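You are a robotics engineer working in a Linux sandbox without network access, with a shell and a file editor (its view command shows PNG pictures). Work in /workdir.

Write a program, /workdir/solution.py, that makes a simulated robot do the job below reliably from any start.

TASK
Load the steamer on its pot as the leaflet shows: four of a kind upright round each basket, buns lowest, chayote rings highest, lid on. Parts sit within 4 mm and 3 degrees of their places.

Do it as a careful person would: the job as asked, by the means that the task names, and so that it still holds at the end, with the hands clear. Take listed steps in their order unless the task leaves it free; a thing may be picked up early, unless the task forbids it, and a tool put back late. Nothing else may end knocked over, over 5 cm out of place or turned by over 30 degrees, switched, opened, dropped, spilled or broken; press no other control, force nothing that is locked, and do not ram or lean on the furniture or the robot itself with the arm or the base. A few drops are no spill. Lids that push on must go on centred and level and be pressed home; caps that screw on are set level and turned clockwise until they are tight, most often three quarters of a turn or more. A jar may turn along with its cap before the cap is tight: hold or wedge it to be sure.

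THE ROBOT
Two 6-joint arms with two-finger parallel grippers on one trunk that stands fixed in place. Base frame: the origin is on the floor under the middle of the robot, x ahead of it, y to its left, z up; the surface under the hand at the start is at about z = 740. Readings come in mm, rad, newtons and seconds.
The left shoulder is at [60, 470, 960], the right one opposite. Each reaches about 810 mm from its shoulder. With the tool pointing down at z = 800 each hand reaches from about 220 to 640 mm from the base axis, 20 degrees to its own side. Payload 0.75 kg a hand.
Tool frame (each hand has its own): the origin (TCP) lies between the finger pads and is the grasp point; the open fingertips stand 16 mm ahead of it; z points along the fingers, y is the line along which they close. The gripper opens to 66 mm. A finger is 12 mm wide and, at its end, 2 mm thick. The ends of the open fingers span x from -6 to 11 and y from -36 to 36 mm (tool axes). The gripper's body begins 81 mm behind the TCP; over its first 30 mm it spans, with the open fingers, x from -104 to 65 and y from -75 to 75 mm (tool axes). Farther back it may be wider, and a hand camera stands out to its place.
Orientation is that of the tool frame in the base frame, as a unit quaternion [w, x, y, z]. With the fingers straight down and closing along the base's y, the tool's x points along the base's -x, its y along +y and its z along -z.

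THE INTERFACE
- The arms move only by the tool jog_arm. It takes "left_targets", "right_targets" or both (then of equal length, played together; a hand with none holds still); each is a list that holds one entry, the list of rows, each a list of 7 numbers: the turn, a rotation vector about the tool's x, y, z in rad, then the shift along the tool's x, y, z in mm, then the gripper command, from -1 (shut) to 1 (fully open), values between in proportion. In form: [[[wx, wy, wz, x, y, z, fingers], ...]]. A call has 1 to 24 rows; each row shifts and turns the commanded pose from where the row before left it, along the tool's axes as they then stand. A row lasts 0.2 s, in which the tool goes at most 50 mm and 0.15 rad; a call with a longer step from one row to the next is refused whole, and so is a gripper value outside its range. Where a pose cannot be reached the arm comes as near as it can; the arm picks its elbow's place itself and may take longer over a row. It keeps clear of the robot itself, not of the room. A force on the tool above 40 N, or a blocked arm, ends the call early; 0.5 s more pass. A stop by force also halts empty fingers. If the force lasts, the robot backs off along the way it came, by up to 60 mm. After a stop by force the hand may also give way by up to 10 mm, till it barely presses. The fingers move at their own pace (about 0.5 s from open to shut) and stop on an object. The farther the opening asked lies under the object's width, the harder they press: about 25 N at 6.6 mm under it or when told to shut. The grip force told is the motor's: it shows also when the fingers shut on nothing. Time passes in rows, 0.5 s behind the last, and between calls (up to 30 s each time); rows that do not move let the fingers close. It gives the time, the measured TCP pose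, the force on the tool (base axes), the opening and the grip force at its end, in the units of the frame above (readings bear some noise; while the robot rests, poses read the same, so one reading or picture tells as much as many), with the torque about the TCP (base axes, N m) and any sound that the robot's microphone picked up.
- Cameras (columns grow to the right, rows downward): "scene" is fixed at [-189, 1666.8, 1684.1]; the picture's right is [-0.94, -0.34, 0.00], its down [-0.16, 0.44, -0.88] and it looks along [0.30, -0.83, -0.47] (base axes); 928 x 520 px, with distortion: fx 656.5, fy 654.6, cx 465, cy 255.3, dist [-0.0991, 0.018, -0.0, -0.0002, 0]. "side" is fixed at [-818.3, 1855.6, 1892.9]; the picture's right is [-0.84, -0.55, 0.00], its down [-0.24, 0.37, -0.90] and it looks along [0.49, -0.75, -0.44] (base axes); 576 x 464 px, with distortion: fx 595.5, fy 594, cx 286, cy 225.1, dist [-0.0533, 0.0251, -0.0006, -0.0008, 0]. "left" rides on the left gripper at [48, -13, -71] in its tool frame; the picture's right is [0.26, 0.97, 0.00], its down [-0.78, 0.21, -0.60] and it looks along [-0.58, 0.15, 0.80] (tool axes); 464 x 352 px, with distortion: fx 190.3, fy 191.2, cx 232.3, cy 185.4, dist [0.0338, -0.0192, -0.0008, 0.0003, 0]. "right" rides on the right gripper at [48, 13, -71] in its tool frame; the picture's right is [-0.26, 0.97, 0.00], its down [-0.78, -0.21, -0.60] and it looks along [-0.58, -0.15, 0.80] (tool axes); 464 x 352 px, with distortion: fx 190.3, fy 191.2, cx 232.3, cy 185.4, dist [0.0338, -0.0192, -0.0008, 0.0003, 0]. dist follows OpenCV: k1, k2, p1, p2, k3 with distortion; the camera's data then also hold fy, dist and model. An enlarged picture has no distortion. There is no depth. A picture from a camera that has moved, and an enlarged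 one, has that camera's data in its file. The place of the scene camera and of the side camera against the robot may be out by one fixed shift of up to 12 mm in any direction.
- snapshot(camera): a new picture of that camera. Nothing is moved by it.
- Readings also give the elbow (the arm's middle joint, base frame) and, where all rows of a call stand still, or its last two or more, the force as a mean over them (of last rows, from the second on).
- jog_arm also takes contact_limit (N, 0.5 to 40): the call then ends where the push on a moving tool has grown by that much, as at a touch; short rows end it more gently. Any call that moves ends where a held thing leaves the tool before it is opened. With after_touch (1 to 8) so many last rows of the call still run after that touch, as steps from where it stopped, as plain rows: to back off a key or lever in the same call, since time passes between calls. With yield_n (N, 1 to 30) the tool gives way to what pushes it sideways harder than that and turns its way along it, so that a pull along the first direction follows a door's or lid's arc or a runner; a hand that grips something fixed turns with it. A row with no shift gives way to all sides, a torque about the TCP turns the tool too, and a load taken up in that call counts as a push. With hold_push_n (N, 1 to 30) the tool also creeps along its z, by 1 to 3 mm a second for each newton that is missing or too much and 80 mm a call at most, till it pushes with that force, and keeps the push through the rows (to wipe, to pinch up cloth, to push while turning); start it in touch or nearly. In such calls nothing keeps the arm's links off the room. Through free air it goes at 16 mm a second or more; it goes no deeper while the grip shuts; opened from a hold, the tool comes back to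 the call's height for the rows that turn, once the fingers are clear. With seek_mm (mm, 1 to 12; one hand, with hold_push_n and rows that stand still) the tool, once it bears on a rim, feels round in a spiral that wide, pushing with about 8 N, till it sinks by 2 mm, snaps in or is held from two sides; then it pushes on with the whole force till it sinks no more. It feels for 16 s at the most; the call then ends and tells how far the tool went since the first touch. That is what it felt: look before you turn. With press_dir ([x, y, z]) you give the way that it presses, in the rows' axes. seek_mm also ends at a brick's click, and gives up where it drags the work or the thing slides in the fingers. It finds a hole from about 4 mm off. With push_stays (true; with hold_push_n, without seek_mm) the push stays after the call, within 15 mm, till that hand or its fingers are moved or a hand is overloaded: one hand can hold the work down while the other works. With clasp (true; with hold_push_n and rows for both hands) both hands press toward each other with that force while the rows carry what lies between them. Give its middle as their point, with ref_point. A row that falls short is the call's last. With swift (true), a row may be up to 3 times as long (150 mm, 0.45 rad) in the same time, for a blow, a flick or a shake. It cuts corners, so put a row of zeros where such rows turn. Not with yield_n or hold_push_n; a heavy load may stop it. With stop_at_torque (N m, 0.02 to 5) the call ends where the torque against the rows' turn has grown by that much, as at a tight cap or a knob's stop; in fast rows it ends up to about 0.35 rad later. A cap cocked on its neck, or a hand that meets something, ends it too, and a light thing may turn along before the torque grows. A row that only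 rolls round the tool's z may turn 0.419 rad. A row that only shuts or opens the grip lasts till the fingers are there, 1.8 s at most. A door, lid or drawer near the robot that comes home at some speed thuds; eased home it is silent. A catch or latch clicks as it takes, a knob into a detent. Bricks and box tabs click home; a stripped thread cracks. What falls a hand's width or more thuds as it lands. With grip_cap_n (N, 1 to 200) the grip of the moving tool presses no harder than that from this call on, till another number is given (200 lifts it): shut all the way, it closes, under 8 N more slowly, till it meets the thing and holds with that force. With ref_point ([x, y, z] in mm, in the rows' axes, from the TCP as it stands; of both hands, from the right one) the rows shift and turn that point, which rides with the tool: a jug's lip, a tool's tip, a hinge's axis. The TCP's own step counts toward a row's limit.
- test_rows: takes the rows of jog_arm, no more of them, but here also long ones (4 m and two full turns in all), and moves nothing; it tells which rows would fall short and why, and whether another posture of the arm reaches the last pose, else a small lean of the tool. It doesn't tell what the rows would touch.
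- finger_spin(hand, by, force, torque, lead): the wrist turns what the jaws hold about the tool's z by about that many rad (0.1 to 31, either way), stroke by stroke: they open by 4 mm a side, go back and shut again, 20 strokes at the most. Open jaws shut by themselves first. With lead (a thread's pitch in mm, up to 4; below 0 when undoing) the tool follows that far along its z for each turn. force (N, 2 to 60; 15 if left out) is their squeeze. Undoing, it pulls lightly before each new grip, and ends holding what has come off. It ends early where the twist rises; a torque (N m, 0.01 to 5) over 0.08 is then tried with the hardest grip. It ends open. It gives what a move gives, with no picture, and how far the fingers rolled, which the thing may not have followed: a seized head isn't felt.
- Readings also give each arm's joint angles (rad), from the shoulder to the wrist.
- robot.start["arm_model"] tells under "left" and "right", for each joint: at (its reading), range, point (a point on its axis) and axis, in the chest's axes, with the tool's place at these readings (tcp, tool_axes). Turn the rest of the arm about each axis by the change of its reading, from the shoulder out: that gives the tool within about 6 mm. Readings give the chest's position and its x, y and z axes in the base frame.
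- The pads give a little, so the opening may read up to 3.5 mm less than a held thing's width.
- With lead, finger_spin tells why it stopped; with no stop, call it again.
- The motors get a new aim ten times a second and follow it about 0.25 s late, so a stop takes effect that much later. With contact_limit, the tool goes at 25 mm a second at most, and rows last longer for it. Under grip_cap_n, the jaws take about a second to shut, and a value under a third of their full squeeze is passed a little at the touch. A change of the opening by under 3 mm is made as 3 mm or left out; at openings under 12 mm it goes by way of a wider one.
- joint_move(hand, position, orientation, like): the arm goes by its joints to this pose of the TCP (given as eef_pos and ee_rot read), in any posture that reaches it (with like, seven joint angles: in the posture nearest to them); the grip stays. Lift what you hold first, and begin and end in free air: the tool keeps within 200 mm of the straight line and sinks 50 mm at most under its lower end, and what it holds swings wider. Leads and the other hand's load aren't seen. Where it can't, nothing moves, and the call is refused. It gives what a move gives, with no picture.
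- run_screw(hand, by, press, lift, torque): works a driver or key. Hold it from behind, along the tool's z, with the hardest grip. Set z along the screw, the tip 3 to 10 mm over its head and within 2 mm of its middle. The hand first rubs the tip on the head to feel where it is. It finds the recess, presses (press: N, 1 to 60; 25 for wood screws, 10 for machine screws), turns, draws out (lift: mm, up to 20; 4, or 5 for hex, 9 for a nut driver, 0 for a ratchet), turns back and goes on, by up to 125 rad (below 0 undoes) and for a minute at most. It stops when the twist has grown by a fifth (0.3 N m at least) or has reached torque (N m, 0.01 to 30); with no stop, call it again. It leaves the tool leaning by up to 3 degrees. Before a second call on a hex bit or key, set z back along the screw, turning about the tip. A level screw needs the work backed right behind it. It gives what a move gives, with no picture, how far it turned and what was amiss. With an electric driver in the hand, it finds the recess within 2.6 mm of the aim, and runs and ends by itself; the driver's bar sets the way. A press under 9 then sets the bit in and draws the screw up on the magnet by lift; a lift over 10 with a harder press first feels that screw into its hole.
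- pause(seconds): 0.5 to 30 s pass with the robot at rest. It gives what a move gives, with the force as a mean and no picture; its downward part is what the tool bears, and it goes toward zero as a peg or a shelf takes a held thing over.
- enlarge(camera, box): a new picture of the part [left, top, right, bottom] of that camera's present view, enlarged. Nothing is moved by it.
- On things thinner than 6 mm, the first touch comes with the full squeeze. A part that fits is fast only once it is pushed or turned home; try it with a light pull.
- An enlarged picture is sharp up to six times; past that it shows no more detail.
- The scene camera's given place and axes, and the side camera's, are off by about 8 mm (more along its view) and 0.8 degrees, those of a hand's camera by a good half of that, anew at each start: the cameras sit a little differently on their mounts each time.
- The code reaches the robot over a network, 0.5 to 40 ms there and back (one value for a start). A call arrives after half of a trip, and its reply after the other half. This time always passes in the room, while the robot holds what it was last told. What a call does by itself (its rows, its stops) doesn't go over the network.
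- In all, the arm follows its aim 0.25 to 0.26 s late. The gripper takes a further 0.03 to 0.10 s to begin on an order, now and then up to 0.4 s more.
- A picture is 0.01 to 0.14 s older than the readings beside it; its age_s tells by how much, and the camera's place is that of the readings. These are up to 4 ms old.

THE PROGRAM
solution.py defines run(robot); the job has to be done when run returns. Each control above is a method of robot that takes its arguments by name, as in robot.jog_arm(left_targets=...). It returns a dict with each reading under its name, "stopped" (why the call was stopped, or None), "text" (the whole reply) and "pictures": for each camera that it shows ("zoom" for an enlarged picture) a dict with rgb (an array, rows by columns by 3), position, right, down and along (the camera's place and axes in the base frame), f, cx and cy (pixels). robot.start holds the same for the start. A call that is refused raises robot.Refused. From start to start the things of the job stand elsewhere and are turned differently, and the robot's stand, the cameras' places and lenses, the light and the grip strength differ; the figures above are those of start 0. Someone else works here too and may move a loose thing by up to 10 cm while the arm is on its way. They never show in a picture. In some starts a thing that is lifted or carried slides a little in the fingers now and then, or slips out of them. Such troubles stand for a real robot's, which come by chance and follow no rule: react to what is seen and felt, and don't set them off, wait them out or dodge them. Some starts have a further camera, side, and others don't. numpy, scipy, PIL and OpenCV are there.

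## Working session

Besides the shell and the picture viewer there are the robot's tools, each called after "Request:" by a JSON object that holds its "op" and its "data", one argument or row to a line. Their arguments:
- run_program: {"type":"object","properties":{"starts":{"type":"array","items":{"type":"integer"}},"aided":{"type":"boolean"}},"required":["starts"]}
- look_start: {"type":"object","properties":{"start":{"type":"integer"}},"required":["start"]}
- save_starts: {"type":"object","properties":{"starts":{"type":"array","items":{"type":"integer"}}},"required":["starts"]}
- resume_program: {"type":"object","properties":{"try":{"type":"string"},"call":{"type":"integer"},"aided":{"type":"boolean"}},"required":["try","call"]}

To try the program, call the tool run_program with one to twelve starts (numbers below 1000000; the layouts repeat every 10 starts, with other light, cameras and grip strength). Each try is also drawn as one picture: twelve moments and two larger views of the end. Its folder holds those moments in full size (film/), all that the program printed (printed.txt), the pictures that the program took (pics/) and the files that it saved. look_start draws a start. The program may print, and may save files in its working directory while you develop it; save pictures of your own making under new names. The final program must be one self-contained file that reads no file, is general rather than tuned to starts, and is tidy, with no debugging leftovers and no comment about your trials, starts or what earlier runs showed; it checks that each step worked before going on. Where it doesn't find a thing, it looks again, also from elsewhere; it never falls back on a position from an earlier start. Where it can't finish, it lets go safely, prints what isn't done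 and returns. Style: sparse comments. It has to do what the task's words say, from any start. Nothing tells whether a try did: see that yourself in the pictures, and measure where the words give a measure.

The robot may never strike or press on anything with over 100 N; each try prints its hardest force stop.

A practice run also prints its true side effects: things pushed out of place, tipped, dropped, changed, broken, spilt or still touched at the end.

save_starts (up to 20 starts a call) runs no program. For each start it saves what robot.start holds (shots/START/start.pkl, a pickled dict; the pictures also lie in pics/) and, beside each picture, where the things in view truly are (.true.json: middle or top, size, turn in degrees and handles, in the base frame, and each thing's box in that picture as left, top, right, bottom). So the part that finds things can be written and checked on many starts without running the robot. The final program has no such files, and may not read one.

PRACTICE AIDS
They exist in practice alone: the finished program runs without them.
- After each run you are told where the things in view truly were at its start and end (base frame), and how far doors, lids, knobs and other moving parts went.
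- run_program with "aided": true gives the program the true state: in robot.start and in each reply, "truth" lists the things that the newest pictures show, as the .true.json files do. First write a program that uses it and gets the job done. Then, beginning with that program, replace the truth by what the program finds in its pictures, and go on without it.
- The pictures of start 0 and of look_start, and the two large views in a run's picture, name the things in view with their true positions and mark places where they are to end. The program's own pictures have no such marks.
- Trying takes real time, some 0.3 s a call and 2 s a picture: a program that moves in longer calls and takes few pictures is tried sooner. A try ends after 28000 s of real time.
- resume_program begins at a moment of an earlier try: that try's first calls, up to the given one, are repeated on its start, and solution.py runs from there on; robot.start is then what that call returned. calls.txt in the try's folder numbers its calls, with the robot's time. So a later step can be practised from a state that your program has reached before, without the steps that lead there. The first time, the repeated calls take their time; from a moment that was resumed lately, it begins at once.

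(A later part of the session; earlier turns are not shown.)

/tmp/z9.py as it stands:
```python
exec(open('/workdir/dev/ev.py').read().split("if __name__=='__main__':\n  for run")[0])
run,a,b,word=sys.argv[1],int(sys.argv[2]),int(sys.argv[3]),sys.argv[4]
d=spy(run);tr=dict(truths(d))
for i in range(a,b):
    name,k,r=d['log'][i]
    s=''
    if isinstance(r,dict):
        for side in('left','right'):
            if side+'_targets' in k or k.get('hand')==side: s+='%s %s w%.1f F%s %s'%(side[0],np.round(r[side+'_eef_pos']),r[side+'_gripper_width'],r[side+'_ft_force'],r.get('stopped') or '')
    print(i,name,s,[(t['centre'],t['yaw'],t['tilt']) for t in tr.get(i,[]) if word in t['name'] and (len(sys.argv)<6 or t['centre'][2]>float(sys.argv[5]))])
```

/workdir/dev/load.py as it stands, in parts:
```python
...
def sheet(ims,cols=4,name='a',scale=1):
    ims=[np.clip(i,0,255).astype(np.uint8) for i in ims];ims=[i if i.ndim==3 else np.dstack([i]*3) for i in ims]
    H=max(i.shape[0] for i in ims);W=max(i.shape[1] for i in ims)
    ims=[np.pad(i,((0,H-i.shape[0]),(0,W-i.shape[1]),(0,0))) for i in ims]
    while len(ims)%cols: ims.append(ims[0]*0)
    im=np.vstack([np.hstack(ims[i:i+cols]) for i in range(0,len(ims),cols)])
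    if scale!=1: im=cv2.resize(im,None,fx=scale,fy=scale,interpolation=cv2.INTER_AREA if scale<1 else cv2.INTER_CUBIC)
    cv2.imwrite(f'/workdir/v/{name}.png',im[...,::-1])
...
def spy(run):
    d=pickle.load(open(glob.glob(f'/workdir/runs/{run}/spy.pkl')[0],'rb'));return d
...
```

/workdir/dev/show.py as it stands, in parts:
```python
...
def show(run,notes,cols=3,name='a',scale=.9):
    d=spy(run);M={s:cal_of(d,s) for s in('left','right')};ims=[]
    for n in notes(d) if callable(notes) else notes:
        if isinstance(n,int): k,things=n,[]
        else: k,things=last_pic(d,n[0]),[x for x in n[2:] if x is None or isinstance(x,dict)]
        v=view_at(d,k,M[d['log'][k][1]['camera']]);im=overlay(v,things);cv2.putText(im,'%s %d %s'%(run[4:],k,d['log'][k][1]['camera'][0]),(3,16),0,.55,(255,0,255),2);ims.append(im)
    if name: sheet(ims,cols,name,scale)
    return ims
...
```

```bash
cd /workdir; cat src/c_a_ware.py
```

```text
# ---------------------------------------------------------------- pot, baskets and lid

@dataclass(eq=False)
class Thing:
    """Pot, basket and lid are placed by the middle of their top, food by the middle of its body."""
    kind: str
    at: np.ndarray
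    axes: np.ndarray

    @property
    def yaw(self):
        return bearing(self.axes[:, 0])

    @property
    def tilt(self):
        return tilt_of(self.axes[:, 2])

    def hull(self):
        """Points round the thing."""
        axis = self.axes[:, 2]
        if self.kind in FOODS:
            return np.concatenate([circle(self.at + z * axis, r, 8, axis) for r, z in FOODS[self.kind].profile[[0, 2, -2, -1]]])
        depth = {'pot': POT_RIM - TABLE, 'basket': BASKET_HEIGHT, 'lid': LID_PITCH + 8}[self.kind]
        return np.concatenate([circle(self.at - z * axis, 77, 16, axis) for z in (0, depth)])


def tipped(axis):
    """The shortest turn that takes the vertical to an axis."""
    return turn(unit(np.cross(UP, axis) + [1e-9, 0, 0]) * tilt_of(axis))


def slats(view, at, axis):
    """Axes whose x lies across the slats of a basket, and the slats' contrast."""
    step, size, axes = 1.5, 1024, tipped(axis)
    flat = square(60, step)
    points = at - BASKET_DEPTH * axis + flat @ axes[:, :2].T
    ways = points - view.at
    mouth = view.at + ways * ((at - view.at) @ axis / (ways @ axis))[..., None]
    seen = view.sees(points) & (norm(flat) < 60) & (norm(mouth - at) < 66)
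    if seen.sum() < 500:
        return axes, 0.0
    shade = sample(view.light + 2 * view.yellowness, view.project(points))
    shade = (shade - blur_within(shade, seen, 5)) * blur(seen, 1.5) * seen
    waves = np.stack(np.meshgrid(*[np.fft.fftfreq(size, step)] * 2, indexing='ij'), -1)
    power = np.abs(np.fft.fft2(shade, (size, size))) ** 2 * (np.abs(norm(waves) * SLAT_PITCH - 1) < 0.15)
    peak = waves.reshape(-1, 2)[power.argmax()]
    weights = (power - 0.6 * power.max()).clip(0) * (norm(waves - peak) < 0.2 / SLAT_PITCH)
    return axes @ about(2, bearing(np.tensordot(weights, waves))), np.sqrt(power.max()) / seen.sum()


def along_slats(view, basket):
    """The basket turned to where the view shows its slats, if it shows them."""
    across, contrast = slats(view, basket.at, basket.axes[:, 2])
    if contrast >= SLAT_CONTRAST:
        return Thing('basket', basket.at, across @ about(2, np.pi * (across[:, 0] @ basket.axes[:, 0] < 0)))


def handle_yaw(views, at):
    """Heading of the line through the pot's two handles."""
    bars = [(x, side * 22, 0, 1) for x in (84, 88, 92, 96) for side in (-1, 1)] + [(102.5, y, 1, 0) for y in (-12, -4, 4, 12)]
    bars = np.array(bars + [(-x, y, dx, dy) for x, y, dx, dy in bars])
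    flat = bars[:, :2] + np.array([0, -7.5, 7.5])[:, None, None] * bars[:, 2:]
    angles = degrees(0, 179.75, 0.25)
    points = at - 17 * UP + np.einsum('aij,knj->akni', about(2, angles)[:, :, :2], flat)
    scores, counts = np.zeros(len(angles)), np.zeros(len(angles))
    for view in views:
        ways = unit(view.at - points)
        seen = view.sees(points) & (norm(points + ways * (17 / ways[..., 2:]) - at) > 78)
        shade = sample(view.light, view.project(points))
        scores += (np.clip(shade[:, 1:].min(1) - shade[:, 0], -0.1, 1.0) * seen.all(1)).sum(1)
        counts += seen.all(1).sum(1)
    scores /= np.maximum(counts, counts.max() / 2 + 1)
    offsets = wrap(angles - angles[scores.argmax()], np.pi)
    weights = (scores - 0.7 * scores.max()).clip(0) * (np.abs(offsets) < 0.1) + 1e-12
    return angles[scores.argmax()] + np.average(offsets, weights=weights)


def weave(view, at, axes):
    """The lid's pose up to whole squares of its weave, and the weave's contrast."""
    flat, middle = square(64, 1.5), at - 2 * axes[:, 2]
    points = middle + flat @ axes[:, :2].T
    seen = view.sees(points) & (norm(flat) < 64) & (norm(flat) > 12)
    if seen.sum() < 800:
        return at, axes, 0.0
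    shade = np.log(sample(view.rgb[..., 2], view.project(points)) + 10)
    shade = (blur_within(shade, seen, 1.2) - blur_within(shade, seen, 2.5)).clip(-0.1, 0.1)[seen]
    rays = points[seen] - view.at
    radii = norm(flat[seen] - flat[seen].mean(0))

    def frame(x):
        return view.at + (middle - view.at) * (1 + x[3]), axes @ turn([x[0], x[1], 0]) @ about(2, x[2])

    def waves(x, reach):
        origin, turned = frame(x)
        spots = (view.at - origin + rays * ((origin - view.at) @ turned[:, 2] / (rays @ turned[:, 2]))[:, None]) @ turned[:, :2]
        weights = np.exp(-(radii / reach) ** 2)
        return (weights * shade) @ np.exp(1j * np.pi * spots @ [[1, 1], [1, -1]] / WEAVE_PITCH) / weights.sum()

    def fading(x, reach):
        return -np.sqrt(np.abs(waves(x, reach)).prod())

    x = min(itertools.product([0], [0], degrees(-45, 42, 3), (-0.05, 0, 0.05)), key=lambda x: fading(x, 30))
    for reach in (30, 90):
        options = {'initial_simplex': x + 0.02 * np.eye(5, 4), 'xatol': 5e-4, 'fatol': 1e-4}
        x = minimize(fading, x, args=(reach,), method='Nelder-Mead', options=options).x
    origin, turned = frame(x)
    shift = np.angle(waves(x, 90) * [-1, 1]) @ [[1, 1], [1, -1]] * WEAVE_PITCH / (2 * np.pi)
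    return origin + turned @ np.r_[shift, 2], turned, -fading(x, 90) / shade.std()


def lid_in(view, near):
    at, axes = near.at, near.axes
    for _ in range(2):
        at, axes, contrast = weave(view, at, axes)
        cells = square(2, 1).reshape(-1, 2)
        middles = at + WEAVE_PITCH * cells @ axes[:, :2].T
        rings = [middles[:, None] + circle(np.zeros(3), radius, 60, axes[:, 2]) for radius in (73, 77)]
        seen = view.sees(rings[0]) & view.sees(rings[1])
        steps = norm(sample(view.rgb, view.project(rings[0])) - sample(view.rgb, view.project(rings[1])))
        edges = (np.minimum(steps, 70) * seen).sum(1) / (seen.sum(1) + 5)
        at, axes = middles[edges.argmax()], axes @ about(2, cells[edges.argmax()].sum() % 2 * np.pi / 2)
    if contrast > 0.25 and edges.max() > 15:
        return Thing('lid', at, axes @ about(2, np.pi * (axes[:, 0] @ near.axes[:, 0] < 0)))


def rim_contrast(view, centres, axis, band):
    """How well rims with these middles lie on the picture's edges."""
    rings = [centres[..., None, :] + circle(np.zeros(3), radius, 60, axis) for radius in (band[0] + 2, np.mean(band), band[1] - 2)]
    outside, top, inside = (sample(view.rgb, view.project(ring)) for ring in rings)
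    seen = view.sees(rings[0]) & view.sees(rings[2])
    edges = np.sqrt(np.minimum(norm(top - outside), 70) * np.minimum(norm(top - inside) + 10, 70))
    return (edges * seen).sum(-1) / (seen.sum(-1) + 5)


def rim_in(view, guesses, loose, least):
    kind, fits = guesses[0].kind, []
    band = POT_BAND if kind == 'pot' else BASKET_BAND
    for near in guesses:
        axis, shifts = near.axes[:, 2], square(15, 1.5).reshape(-1, 2) @ near.axes[:, :2].T
        shift = shifts[(rim_contrast(view, near.at + shifts, axis, band) - 0.03 * norm(shifts) ** 2).argmax()]
        for start in (near.at, near.at + shift):
            fit = fit_rim([view], start, band, loose, (4, 3, 2, 1.5), axis)
            if fit and len(fit[2][0].rays) > least and norm(fit[0] - near.at) < 28 and fit[2][0].share > 0.68:
                fits.append(fit[2][0])
        if near is guesses[0] and any(fit.share > 0.88 for fit in fits):
            break
    if fits:
        best = max(fits, key=lambda fit: rim_contrast(view, fit.centre, fit.axis, band) + 10 * fit.share)
        seen = Thing(kind, best.centre, tipped(best.axis) @ tipped(guesses[0].axes[:, 2]).T @ guesses[0].axes)
        return kind == 'basket' and along_slats(view, seen) or seen


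def ware_in(view, guesses, loose=(10, 10, 10, 0.05, 0.05), least=35):
    """The pot, a basket or the lid, measured near one of the poses that it is thought to have."""
    if guesses[0].kind == 'lid':
        return next(filter(None, (lid_in(view, near) for near in guesses)), None)
    return rim_in(view, guesses, loose, least)


def baskets_in(view, centre, half):
    found = []
    for sighting in find_rims(view, BASKET_BAND, centre, half, 0):
        axes, contrast = slats(view, sighting.centre, sighting.axis)
        if contrast > SLAT_CONTRAST and view.steepness(sighting.centre) > 0.55:
            found.append((Thing('basket', sighting.centre, axes), sighting))
    return found


def lids_in(view, centre, half):
    points, pixels, seen = view.plan_view(centre, half, 3.0)
    bamboo = sample(view.bamboo().astype(np.float32), pixels) * seen
    cover = [cv2.filter2D(bamboo, -1, disc(*radii, 3), borderType=cv2.BORDER_CONSTANT) for radii in ((0, 72), (81, 93))]
    guesses = [points[i, j] for i, j in peaks(cover[0] - 0.7 * cover[1], 0.45, 35) if view.steepness(points[i, j]) > 0.6]
    return [lid for lid in (lid_in(view, Thing('lid', at, np.eye(3))) for at in guesses) if lid]


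def leaning_in(view, kind, centre, half, others):
    """A basket or the lid that lies in a level square with one edge propped up, away from the other places."""
    depth = BASKET_HEIGHT if kind == 'basket' else LID_PITCH + 8
    centre = at_height(centre, MAT + depth + 20)
    points, pixels, seen = view.plan_view(centre, half + 100, 2.0)
    bamboo, green = sample(blur(view.bamboo(), 1), pixels) * seen, np.log(sample(view.rgb[..., 1], pixels) + 20)
    ridge = np.clip(blur(green, 0.8) - blur(green, 3), -0.04, 0.08) / 0.08 * bamboo
    ridge = blur(cv2.dilate(np.float32(ridge), np.ones((2, 2))), 0.7)
    likely = (cv2.filter2D(bamboo, -1, disc(0, 50, 2)) > 0.6) & (norm(points - centre) < half)
    for other in others:
        likely &= norm(points - view.on_plane(view.project(other), centre[2])) > 60
    places, guesses = points[::2, ::2][likely[::2, ::2]], []
    for tilt, way in zip(*grid(degrees(8, 48, 8), degrees(0, 345, 15))) if len(places) else []:
        axis = np.sin(tilt) * heading(way) + np.cos(tilt) * UP
        height = (TABLE + MAT) / 2 + 74 * np.sin(tilt) + depth * axis[2]
        tops = view.at + (places - view.at) * (height - view.at[2]) / (centre - view.at)[2]
        rays = tops[:, None] + circle(-view.at, 72, 36, axis)
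        cells = (view.at + rays * (centre - view.at)[2] / rays[..., 2:] - points[0, 0]) / 2
        scores = sample(ridge, cells[..., 1::-1]).mean(1)
        guesses.append((scores.max(), Thing(kind, tops[scores.argmax()], tipped(axis))))
    guesses = [guess for _, guess in sorted(guesses, key=lambda pair: -pair[0])[:8]]
    seen = guesses and ware_in(view, guesses, (10, 10, 5, 0.12, 0.12))
    if seen and (kind == 'lid' or slats(view, seen.at, seen.axes[:, 2])[1] > SLAT_CONTRAST):
        return seen
```

```bash
cd /workdir; python3 /tmp/z9.py 025_start151 250 264 lid | cut -c1-200; python3 /tmp/z9.py 025_start153 225 240 lid | cut -c1-200;  python3 /tmp/z9.py 025_start154 290 306 lid | cut -c1-200; python3 - <<'E'
exec(open('/workdir/dev/show.py').read().split("if __name__")[0])
ims=[]
for run,a,b in (('025_start151',253,264),('025_start153',228,240),('025_start154',293,306)):
    d=spy(run);ns=[i for i in range(a,b) if d['log'][i][0]=='snapshot'][:2]+[i for i in range(a,b) if d['log'][i][0]=='enlarge'][:1]
    ims+=show(run,ns,name=None)
sheet(ims,3,'a',.9)
E
```

```text
250 jog_arm l [ 410.  101. 1052.] w20.5 F[3.9, -5.4, 0.0]  []
251 jog_arm l [ 393.  119. 1051.] w45.4 F[4.0, -4.5, 1.1]  []
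252 jog_arm l [ 393.  120. 1051.] w0.0 F[2.9, -3.6, 1.3]  []
253 pause  []
254 joint_move l [ 393.  120. 1051.] w0.0 F[1.1, -0.9, 0.2]  []
255 jog_arm l [ 393.  120. 1051.] w0.0 F[-0.7, 1.1, -0.2]  []
256 jog_arm l [ 393.  119. 1090.] w0.0 F[0.3, 0.7, -2.6]  []
257 jog_arm l [414. 177. 889.] w65.9 F[-0.2, 0.4, 1.2]  []
258 enlarge  []
259 snapshot  []
260 jog_arm l [414. 177. 888.] w65.9 F[1.6, -1.2, 0.0]  []
261 enlarge  []
262 snapshot  []
263 jog_arm l [ 360.  437. 1028.] w65.9 F[5.0, -1.6, 0.8]  []
225 jog_arm l [ 497.  256. 1044.] w20.4 F[5.1, -1.7, 0.9]  []
226 jog_arm l [ 474.  237. 1043.] w45.4 F[5.0, -1.3, 0.4]  []
227 jog_arm l [ 473.  237. 1042.] w0.0 F[4.2, -0.9, 0.7]  []
228 pause  []
229 joint_move l [ 473.  238. 1042.] w0.0 F[2.2, -1.1, -0.1]  []
230 jog_arm l [ 473.  238. 1042.] w0.0 F[0.7, -0.7, -0.4]  []
231 jog_arm l [ 474.  238. 1082.] w0.0 F[0.3, 0.3, -2.4]  []
232 jog_arm l [487. 265. 978.] w65.9 F[1.0, -1.0, 1.8]  []
233 jog_arm l [476. 299. 880.] w65.9 F[-2.7, 0.1, 0.4]  []
234 enlarge  []
235 snapshot  []
236 jog_arm l [480. 306. 877.] w65.9 F[0.5, -1.6, 1.2]  []
237 enlarge  []
238 snapshot  []
239 jog_arm l [454. 376. 929.] w65.9 F[5.2, -0.7, -0.5]  []
290 jog_arm l [ 452.  171. 1033.] w20.2 F[-5.8, 3.3, -1.9]  []
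291 jog_arm l [ 462.  164. 1036.] w45.3 F[-5.9, 3.4, -1.4]  []
292 jog_arm l [ 462.  164. 1036.] w0.0 F[-3.9, 2.5, -1.5]  []
293 pause  []
294 joint_move l [ 462.  163. 1036.] w0.0 F[1.5, -0.9, 0.3]  []
295 jog_arm l [ 463.  163. 1036.] w0.0 F[1.2, -1.4, 0.5]  []
296 jog_arm l [ 463.  163. 1075.] w0.0 F[-5.8, 3.0, -2.7]  []
297 jog_arm l [ 460.  212. 1071.] w66.0 F[6.9, -3.4, 1.6]  []
298 enlarge  []
299 snapshot  []
300 joint_move r [ 413.   11. 1139.] w66.0 F[-1.8, -2.3, -2.7]  []
301 jog_arm r [ 360. -444. 1029.] w66.0 F[1.5, -0.4, 1.0]  []
302 jog_arm l [ 426.  139. 1088.] w66.0 F[-4.9, 6.6, -4.4]  []
303 enlarge  []
304 snapshot  []
305 jog_arm l [ 354.  461. 1030.] w66.0 F[3.3, -1.9, 1.0]  []
```

View /workdir/v/a.png

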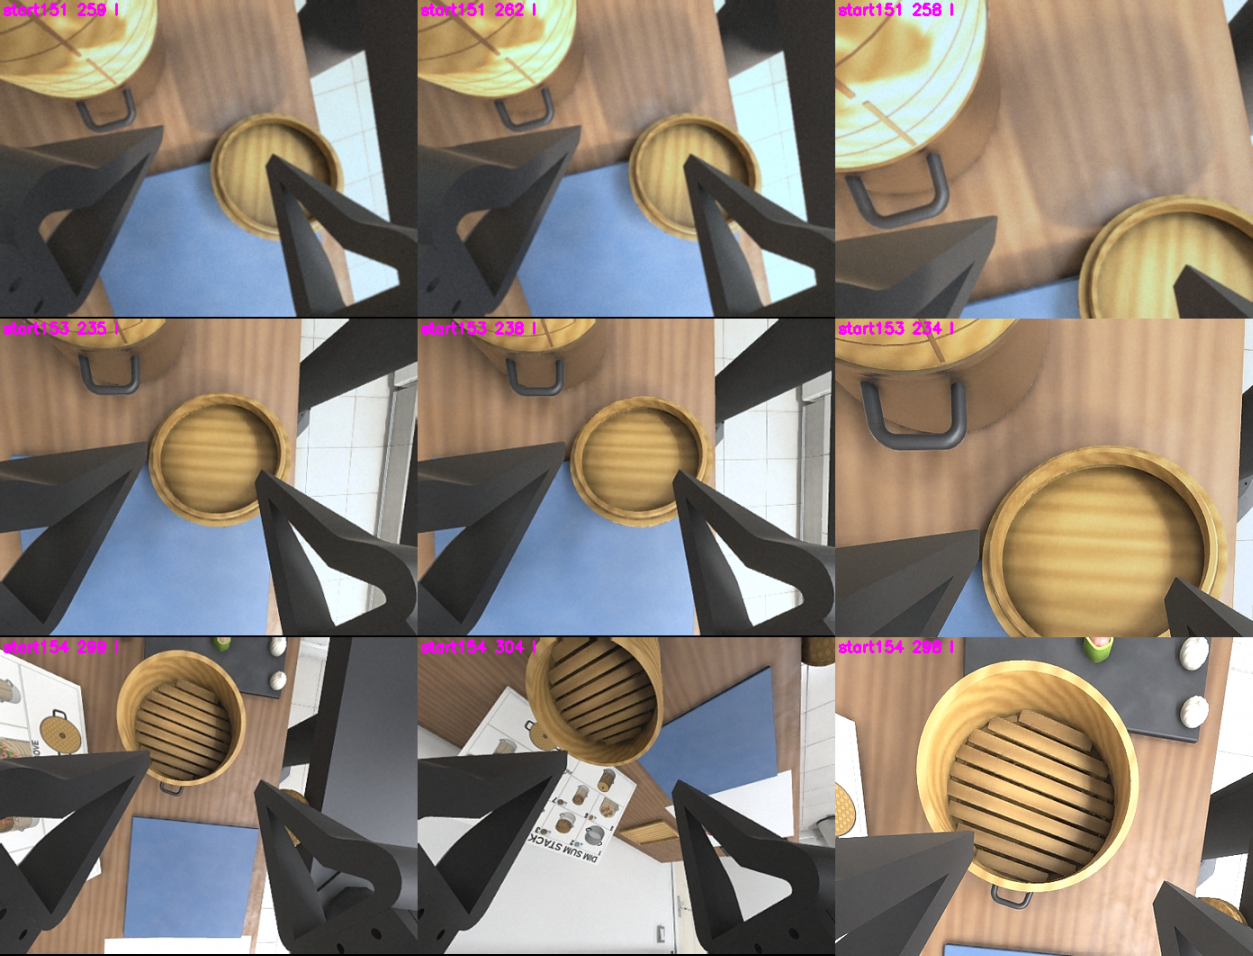

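```bash
cd /workdir; for r in 157 158 159; do echo == $r; python3 dev/show.py 025_start$r | grep -v "leaning None" | grep -E "chaos| T |leaning|done|plan" | cut -c1-130 | head -34; done
```

```text
== 157
73 plan basket 5.99 5.95 1.50 grip[-70. -16. -11.][ 0. -0. -1.]
88 chaos basket [374.84 113.02 897.08]
90 T 90 chaos
98 plan basket 5.58 5.95 1.00 grip[ -4. -72. -11.][-0.  0. -1.]
109 chaos basket [361.38 125.98 903.07]
111 T 111 chaos
122 plan basket 5.86 5.95 1.00 grip[ -4. -72. -11.][-0.  0. -1.]
132 chaos basket [333.16 161.7  900.53]
134 T 134 chaos
144 leaning bas[335.6 188.4 827.7] y-7.1 t24.1
144 T 144 a basket has been moved
148 leaning bas[330.1 193.4 827.3] y-7.2 t27.5
148 T 148 a basket has been moved
152 leaning bas[323.8 190.6 827.7] y-1.8 t29.0
152 T 152 a basket has been moved
156 leaning bas[317.2 212.2 825. ] y0.2 t42.2
156 T 156 a basket has been moved
159 plan basket 5.25 5.79 1.50 grip[-13. -71. -11.][-0.17  0.03 -0.98]
193 done basket [-0.86  0.16 -1.19] 0.22 0.26
195 plan basket 6.00 5.95 1.00 grip[ -4. -72. -11.][-0.  0. -1.]
203 chaos basket [512.77 341.07 822.26]
205 T 205 chaos
211 plan basket 5.99 5.95 1.00 grip[  4.  72. -11.][ 0.  0. -1.]
222 T 222 the left arm was stopped in row 8 (left hand): the held thing left the tool; the commanded
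229 leaning bas[543.1 353.7 806.2] y-68.8 t0.7
229 T 229 a basket has been moved
234 plan basket 5.99 5.95 1.00 grip[ -4. -72. -11.][-0.  0. -1.]
243 chaos basket [527.21 323.38 954.79]
245 T 245 chaos
254 plan basket 5.99 5.95 1.00 grip[ -4. -72. -11.][-0.  0. -1.]
264 chaos basket [376.73 219.87 955.55]
266 T 266 chaos
279 T 279 a basket is not where it was
282 plan basket 6.00 5.95 1.00 grip[ -4. -72. -11.][-0.  0. -1.]
== 158
74 plan basket 5.77 5.79 1.62 grip[-24.  68. -11.][ 0.16  0.06 -0.98]
82 chaos basket [397.38 243.59 836.54]
84 T 84 chaos
90 plan basket 5.79 5.79 1.63 grip[-12.  71. -11.][ 0.17  0.03 -0.98]
99 chaos basket [397.08 245.05 809.55]
101 T 101 chaos
112 leaning bas[397.1 243.2 805.2] y84.1 t0.6
112 T 112 a basket has been moved
117 plan basket 5.78 5.79 1.61 grip[-24.  68. -11.][ 0.16  0.06 -0.98]
148 done basket [-0.08 -0.09 -0.63] 0.11 -0.02
151 plan basket 5.58 5.58 1.50 grip[-23. -69. -11.][-0.32  0.12 -0.94]
160 chaos basket [563.02 225.62 895.52]
162 T 162 chaos
168 plan basket 5.42 5.58 1.50 grip[-10. -71. -11.][-0.34  0.06 -0.94]
197 done basket [-0.11  0.05  0.12] 0.32 0.12
199 plan basket 5.58 5.58 1.59 grip[ -2.  72. -11.][ 0.34  0.   -0.94]
216 chaos basket [473.71  40.54 991.02]
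218 T 218 chaos
226 T 226 in recovery the left arm was out of reach
237 leaning bas[418.3 409.4 805.2] y-48.5 t0.5
237 T 237 a basket has been moved
242 plan basket 5.58 5.58 1.60 grip[-10. -71. -11.][-0.34  0.06 -0.94]
254 chaos basket [379.04 134.23 997.49]
256 T 256 chaos
266 leaning bas[358.2 110.1 822. ] y-13.7 t12.5
266 T 266 a basket has been moved
270 leaning bas[343.4 117.5 819.3] y-6.9 t28.0
270 T 270 a basket has been moved
273 plan basket 5.79 5.58 1.70 grip[-23. -69. -11.][-0.32  0.12 -0.94]
284 chaos basket [312.3  157.58 922.7 ]
286 T 286 chaos
297 leaning bas[337.9 139.3 800.3] y44.8 t5.0
297 T 297 a basket has been moved
300 plan basket 5.48 5.58 1.66 grip[ 10.  71. -11.][ 0.34 -0.06 -0.94]
== 159
72 plan basket 5.01 5.36 1.50 grip[ 38.  62. -15.][ 0.38 -0.32 -0.87]
89 chaos basket [433.42 474.46 911.59]
91 T 91 chaos
97 plan basket 5.37 5.36 1.50 grip[ 38.  62. -15.][ 0.38 -0.32 -0.87]
107 chaos basket [383.89 216.59 898.47]
109 T 109 chaos
115 plan basket 5.59 5.58 2.26 grip[ 34.  64. -11.][ 0.3  -0.17 -0.94]
148 done basket [-0.64 -1.09 -0.43] 0.25 -0.06
150 plan basket 5.34 5.36 2.01 grip[ 14.  72. -15.][ 0.47 -0.17 -0.87]
160 chaos basket [521.26 246.41 866.97]
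162 T 162 chaos
169 T 169 a basket has been moved
171 plan basket 5.38 5.36 1.52 grip[ 38.  62. -15.][ 0.38 -0.32 -0.87]
187 chaos basket [580.56 248.93 897.45]
189 T 189 chaos
199 plan basket 5.30 5.36 1.52 grip[ 38.  62. -15.][ 0.38 -0.32 -0.87]
237 done basket [ 0.42  0.09 -0.4 ] 0.59 0.21
242 leaning bas[496.  467.2 819.3] y37.0 t14.8
242 T 242 a basket has been moved
244 plan basket 5.65 5.36 1.76 grip[-38. -62. -15.][-0.38  0.32 -0.87]
254 chaos basket [540.11 408.24 913.4 ]
256 T 256 chaos
263 leaning bas[551.9 383.4 822. ] y-12.6 t17.1
263 T 263 a basket has been moved
268 plan basket 5.30 5.36 1.77 grip[ 38.  62. -15.][ 0.38 -0.32 -0.87]
283 chaos basket [459.09   0.29 996.62]
285 T 285 chaos
299 T 299 a basket is not where it was
357 T 357 no basket was found
```

```bash
cd /workdir; python3 /tmp/z9.py 025_start157 140 160 basket | grep -E "enl|snap" | cut -c1-160; python3 /tmp/z9.py 025_start158 216 228 basket | cut -c1-230; python3 /tmp/z9.py 025_start159 284 300 basket | grep -E "enl|snap" | cut -c1-200; python3 - <<'E'
exec(open('/workdir/dev/show.py').read().split("if __name__")[0])
ims=[]
for run,a,b in (('025_start157',144,152),('025_start158',226,238),('025_start159',285,300)):
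    d=spy(run);ns=[i for i in range(a,b) if d['log'][i][0] in('enlarge','snapshot')][:3]
    ims+=show(run,ns,name=None)
sheet(ims,3,'a',.9)
E
```

```text
142 enlarge  [([331.0, 198.0, 805.0], 0.0, 42), ([516.0, 346.0, 778.0], -69.0, 0), ([363.0, 523.0, 778.0], -44.0, 0)]
143 snapshot  [([331.0, 198.0, 805.0], 0.0, 42), ([516.0, 346.0, 778.0], -69.0, 0), ([363.0, 523.0, 778.0], -44.0, 0)]
146 enlarge  [([331.0, 198.0, 805.0], 0.0, 42), ([516.0, 346.0, 778.0], -69.0, 0), ([363.0, 523.0, 778.0], -44.0, 0)]
147 snapshot  [([331.0, 198.0, 805.0], 0.0, 42), ([516.0, 346.0, 778.0], -69.0, 0), ([363.0, 523.0, 778.0], -44.0, 0)]
150 enlarge  [([331.0, 198.0, 805.0], 0.0, 42), ([516.0, 346.0, 778.0], -69.0, 0), ([363.0, 523.0, 778.0], -44.0, 0)]
151 snapshot  [([331.0, 198.0, 805.0], 0.0, 42), ([516.0, 346.0, 778.0], -69.0, 0), ([363.0, 523.0, 778.0], -44.0, 0)]
154 enlarge  [([331.0, 198.0, 805.0], 0.0, 42), ([516.0, 346.0, 778.0], -69.0, 0), ([363.0, 523.0, 778.0], -44.0, 0)]
155 snapshot  [([331.0, 198.0, 805.0], 0.0, 42), ([516.0, 346.0, 778.0], -69.0, 0), ([363.0, 523.0, 778.0], -44.0, 0)]
158 enlarge  [([331.0, 198.0, 805.0], 0.0, 42), ([516.0, 346.0, 778.0], -69.0, 0), ([363.0, 523.0, 778.0], -44.0, 0)]
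216 jog_arm l [466. 104. 983.] w30.5 F[1.9, -2.0, 1.8]  [([473.0, 21.0, 830.0], 177.0, 0), ([474.0, 22.0, 878.0], 177.0, 0), ([471.0, 32.0, 931.0], 3.0, 13)]
217 jog_arm l [466. 105. 983.] w4.6 F[0.7, -1.5, 1.7]  [([473.0, 21.0, 830.0], 177.0, 0), ([474.0, 22.0, 878.0], 177.0, 0), ([469.0, 36.0, 933.0], 1.0, 8)]
218 pause  [([473.0, 21.0, 830.0], 177.0, 0), ([474.0, 22.0, 878.0], 177.0, 0), ([469.0, 36.0, 933.0], 1.0, 8)]
219 joint_move l [466. 105. 983.] w4.6 F[-1.3, 1.1, -1.4]  [([473.0, 21.0, 830.0], 177.0, 0), ([474.0, 22.0, 878.0], 177.0, 0), ([468.0, 37.0, 933.0], 1.0, 8)]
220 jog_arm l [466. 105. 983.] w4.6 F[-1.8, 1.8, -1.0]  [([473.0, 21.0, 830.0], 177.0, 0), ([474.0, 22.0, 878.0], 177.0, 0), ([468.0, 37.0, 933.0], 1.0, 8)]
221 jog_arm l [ 465.  105. 1025.] w3.8 F[-3.9, 4.6, -3.4]  [([473.0, 21.0, 830.0], 177.0, 0), ([474.0, 22.0, 878.0], 177.0, 0), ([453.0, 40.0, 972.0], -5.0, 17)]
222 jog_arm l [ 499.  368. 1028.] w3.5 F[6.1, -1.4, 0.3]  [([473.0, 21.0, 830.0], 177.0, 0), ([474.0, 22.0, 878.0], 177.0, 0), ([446.0, 319.0, 981.0], -39.0, 20)]
223 jog_arm l [469. 459. 843.] w3.5 F[2.1, 0.6, 2.3]  [([473.0, 21.0, 830.0], 177.0, 0), ([474.0, 22.0, 878.0], 177.0, 0), ([411.0, 415.0, 793.0], -49.0, 14)]
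224 jog_arm l [479. 467. 820.] w3.8 F[-0.3, 3.9, 18.5]  [([473.0, 21.0, 830.0], 177.0, 0), ([474.0, 22.0, 878.0], 177.0, 0), ([419.0, 414.0, 795.0], -51.0, 16)]
225 jog_arm l [478. 467. 819.] w21.9 F[-2.0, -0.1, -0.4]  [([473.0, 21.0, 830.0], 177.0, 0), ([474.0, 22.0, 878.0], 177.0, 0), ([418.0, 414.0, 778.0], -52.0, 0)]
226 pause  [([473.0, 21.0, 830.0], 177.0, 0), ([474.0, 22.0, 878.0], 177.0, 0), ([418.0, 414.0, 778.0], -52.0, 0)]
227 joint_move l [478. 467. 819.] w21.9 F[1.1, 0.8, -0.6]  [([473.0, 21.0, 830.0], 177.0, 0), ([474.0, 22.0, 878.0], 177.0, 0), ([418.0, 414.0, 778.0], -52.0, 0)]
294 enlarge  [([480.0, -35.0, 830.0], -171.0, 0), ([481.0, -34.0, 878.0], -170.0, 0), ([454.0, 13.0, 931.0], -171.0, 13)]
295 snapshot  [([480.0, -35.0, 830.0], -171.0, 0), ([481.0, -34.0, 878.0], -170.0, 0), ([454.0, 13.0, 931.0], -171.0, 13)]
297 enlarge  [([480.0, -35.0, 830.0], -171.0, 0), ([481.0, -34.0, 878.0], -170.0, 0), ([454.0, 13.0, 931.0], -171.0, 13)]
298 snapshot  [([480.0, -35.0, 830.0], -171.0, 0), ([481.0, -34.0, 878.0], -170.0, 0), ([454.0, 13.0, 931.0], -171.0, 13)]
```

View /workdir/v/a.png

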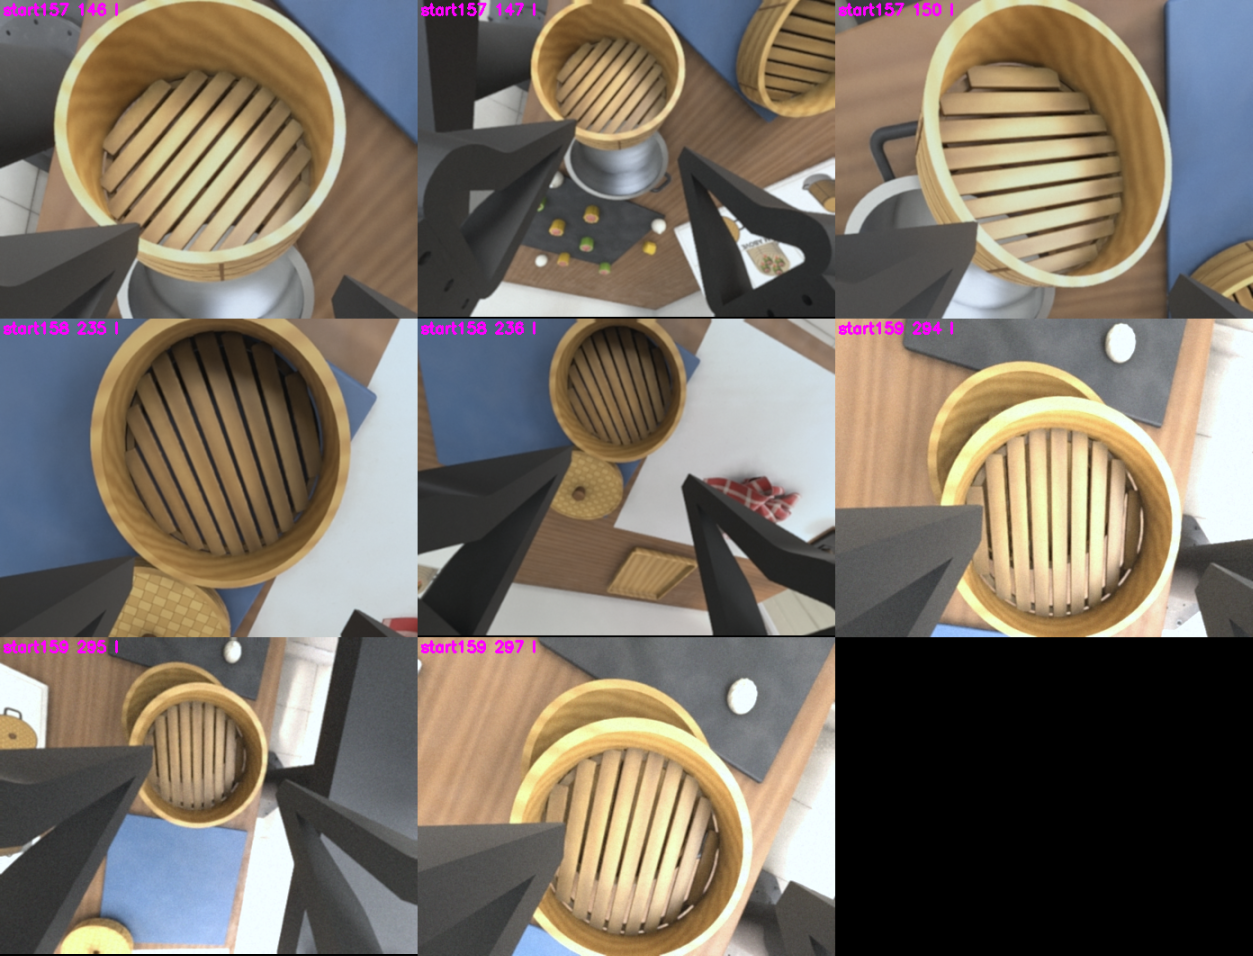

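```bash
cd /workdir; grep -n "def fit_rim" -A42 src/b_view.py; cat /tmp/n1.py; sed -n 1,30p dev/ev.py
```

```text
168:def fit_rim(views, centre, band, loose=(10, 10, 10, 0.05, 0.05), reaches=(7, 4, 2, 1.5), axis=UP):
169-    """Middle and axis of a rim near a guess, with what each view shows of it."""
170-    guess = np.r_[centre, axis[:2]]
171-    x = guess.copy()
172-    for reach in reaches:
173-        found = [(view, rim_edges(view, x[:3], tilted(x[3:]), band, reach)) for view in views]
174-        found = [(view, *edges) for view, edges in found if edges and len(edges[0]) > 10]
175-        if not found:
176-            return None
177-
178-        def misses(x):
179-            return [rim_misses(view.at, rays @ view.axes.T, x[:3], tilted(x[3:]), np.mean(band)) * weights
180-                    for view, rays, weights, _ in found]
181-
182-        x = least_squares(lambda x: np.concatenate(misses(x) + [0.5 * (x - guess) / loose]), x, loss='cauchy',
183-                          f_scale=max(reach / 4, 0.5), x_scale=[1, 1, 1, 0.02, 0.02], max_nfev=15).x
184-    sightings = []
185-    for (view, rays, weights, tried), miss in zip(found, misses(x)):
186-        good = np.abs(miss) < 0.6
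187-        sightings.append(Sighting(view, x[:3], tilted(x[3:]), np.mean(band), rays[good], weights[good], good.sum() / tried))
188-    return x[:3], tilted(x[3:]), sightings
189-
190-
191-def peaks(score, floor, apart):
192-    score = score.copy()
193-    for _ in range(10):
194-        i, j = np.unravel_index(score.argmax(), score.shape)
195-        if score[i, j] < floor:
196-            return
197-        yield i, j
198-        score[max(i - apart, 0):i + apart, max(j - apart, 0):j + apart] = -np.inf
199-
200-
201-def find_rims(view, band, centre, half, unsure):
202-    """Rims of one kind in a level square; unsure is the camera's possible error of aim."""
203-    step = 2.0
204-    points, pixels, seen = view.plan_view(centre, half, step)
205-    radius = np.hypot(*np.mgrid[-50:51, -50:51]) * step
206-
207-    def mean_under(image, kernel, least):
208-        cover = fftconvolve(seen.astype(np.float32), kernel / kernel.sum(), 'same')
209-        return fftconvolve(image * seen, kernel / kernel.sum(), 'same') / np.maximum(cover, least)
210-
exec(open('/workdir/dev/ev.py').read().split("if __name__=='__main__':\n  for run")[0])
def leaning_in(view, kind, centre, half):
    """A basket or the lid that lies in a level square with one edge propped up, if one is seen."""
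    depth = BASKET_HEIGHT if kind == 'basket' else LID_PITCH + 8
    centre = at_height(centre, MAT + depth + 20)
    points, pixels, seen = view.plan_view(centre, half + 100, 2.0)
    bamboo, green = sample(blur(view.bamboo(), 1), pixels) * seen, np.log(sample(view.rgb[..., 1], pixels) + 20)
    ridge = np.clip(blur(green, 0.8) - blur(green, 3), -0.04, 0.08) / 0.08 * bamboo
    ridge = blur(cv2.dilate(ridge.astype(np.float32), np.ones((2, 2))), 0.7)
    places = points[::2, ::2][((cv2.filter2D(bamboo, -1, disc(0, 50, 2)) > 0.6) & (norm(points - centre) < half))[::2, ::2]]
    guesses = []
    for tilt, way in zip(*grid(degrees(8, 56, 8), degrees(0, 345, 15))) if len(places) else []:
        axis = np.sin(tilt) * heading(way) + np.cos(tilt) * UP
        top = at_height(places[0], (TABLE + MAT) / 2 + 74 * np.sin(tilt) + depth * axis[2])
        tops = view.at + (places - view.at) * (top - view.at)[2] / (centre - view.at)[2]
        rays = tops[:, None] + circle(-view.at, 72, 36, axis)
        cells = ((view.at + rays * (centre - view.at)[2] / rays[..., 2:] - points[0, 0]) / 2)[..., 1::-1]
        scores = sample(ridge, cells).mean(1)
        guesses.append((scores.max(), Thing(kind, tops[scores.argmax()], tipped(axis))))
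    guesses.sort(key=lambda pair: -pair[0])
    return guesses
if __name__=='__main__':
    run='024_start138';d=spy(run);M={s:cal_of(d,s) for s in('left','right')};ims=[]
    for n in [i for i in range(290,750) if d['log'][i][0]=='snapshot']:
        v=view_at(d,n,M[d['log'][n][1]['camera']]);c=np.array([536,165,830.])
        if v.sees(circle(c,70)).mean()<.6 or v.steepness(c)<.6 or 305<n<560: continue
        t0=time.time();g=leaning_in(v,'basket',c+[20,20,0],100)
        fits=[rim_in(v,[t],(10,10,5,.12,.12),35) for _,t in g[:6]]
        print(n,'%.1fs'%(time.time()-t0),'%.2f'%v.steepness(c),[round(float(a),2) for a,_ in g[:6]],fmt(g[0][1]) if g else '','|',*[fmt(f)[3:] if f else '-' for f in fits[:3]])
        ims.append(overlay(v,[g[0][1] if g else None,fits[0] if fits else None]))
    sheet(ims[:12],4,'a',.7)
exec(open('/workdir/dev/show.py').read().split("if __name__")[0])
def truths(d):
    for n,(name,k,r) in enumerate(d['log']):
        if isinstance(r,dict) and r.get('truth'): yield n,(r['truth']['things'] if isinstance(r['truth'],dict) else r['truth'])
def final(d):
    st={};pot=None
    for n,tt in truths(d):
        pot=next((t for t in tt if 'pot' in t['name']),pot)
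        if not pot: continue
        for t in tt:
            c=np.array(t['centre'],float);off=c-pot['centre']
            if 'pot' in t['name'] or norm(off[:2])>60: continue
            if 'basket' in t['name'] or 'lid' in t['name']:
                if min(abs(c[2]-z) for z in(830,878,926,970))<2: st['B%d'%round((c[2]-782)/48)]=(off[:2],wrap(t['yaw']-pot['yaw'],90))
            elif min(abs(c[2]-z) for z in(829,878,923))<2:
                S=37*heading(np.radians(pot['yaw'])+degrees(45,315,90))[:,:2];i=norm(S-off[:2]).argmin();st['F%d%d'%(round((c[2]-782)/48),i)]=(off[:2]-S[i],0)
    return st
if __name__=='__main__':
  for run in sorted(sum([glob.glob('/workdir/runs/'+a) for a in sys.argv[1:]],[])):
    run=run.split('/')[-1];d=spy(run);st=final(d);bel={};off=np.zeros(2);lv=0;last={}
    for i,n in enumerate(d['notes']):
        last[n[1]]=n
        if n[1]=='done' and not (i+1<len(d['notes']) and d['notes'][i+1][1]=='T'):
            lv+=1;w=last['watch'];off=off+(w[3]['at']-w[4]['at'])[:2];bel['B%d'%lv]=(off,n[5])
    print(run,' | '.join('%s true %s %+.0f bel %s %+.1f'%(k,st[k][0].astype(int) if k in st else '?',st[k][1] if k in st else 0,bel[k][0].round(1),bel[k][1]) for k in bel))
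    print('      food',*['%.1f'%norm(v[0]) for k,v in sorted(st.items()) if k[0]=='F'])
```

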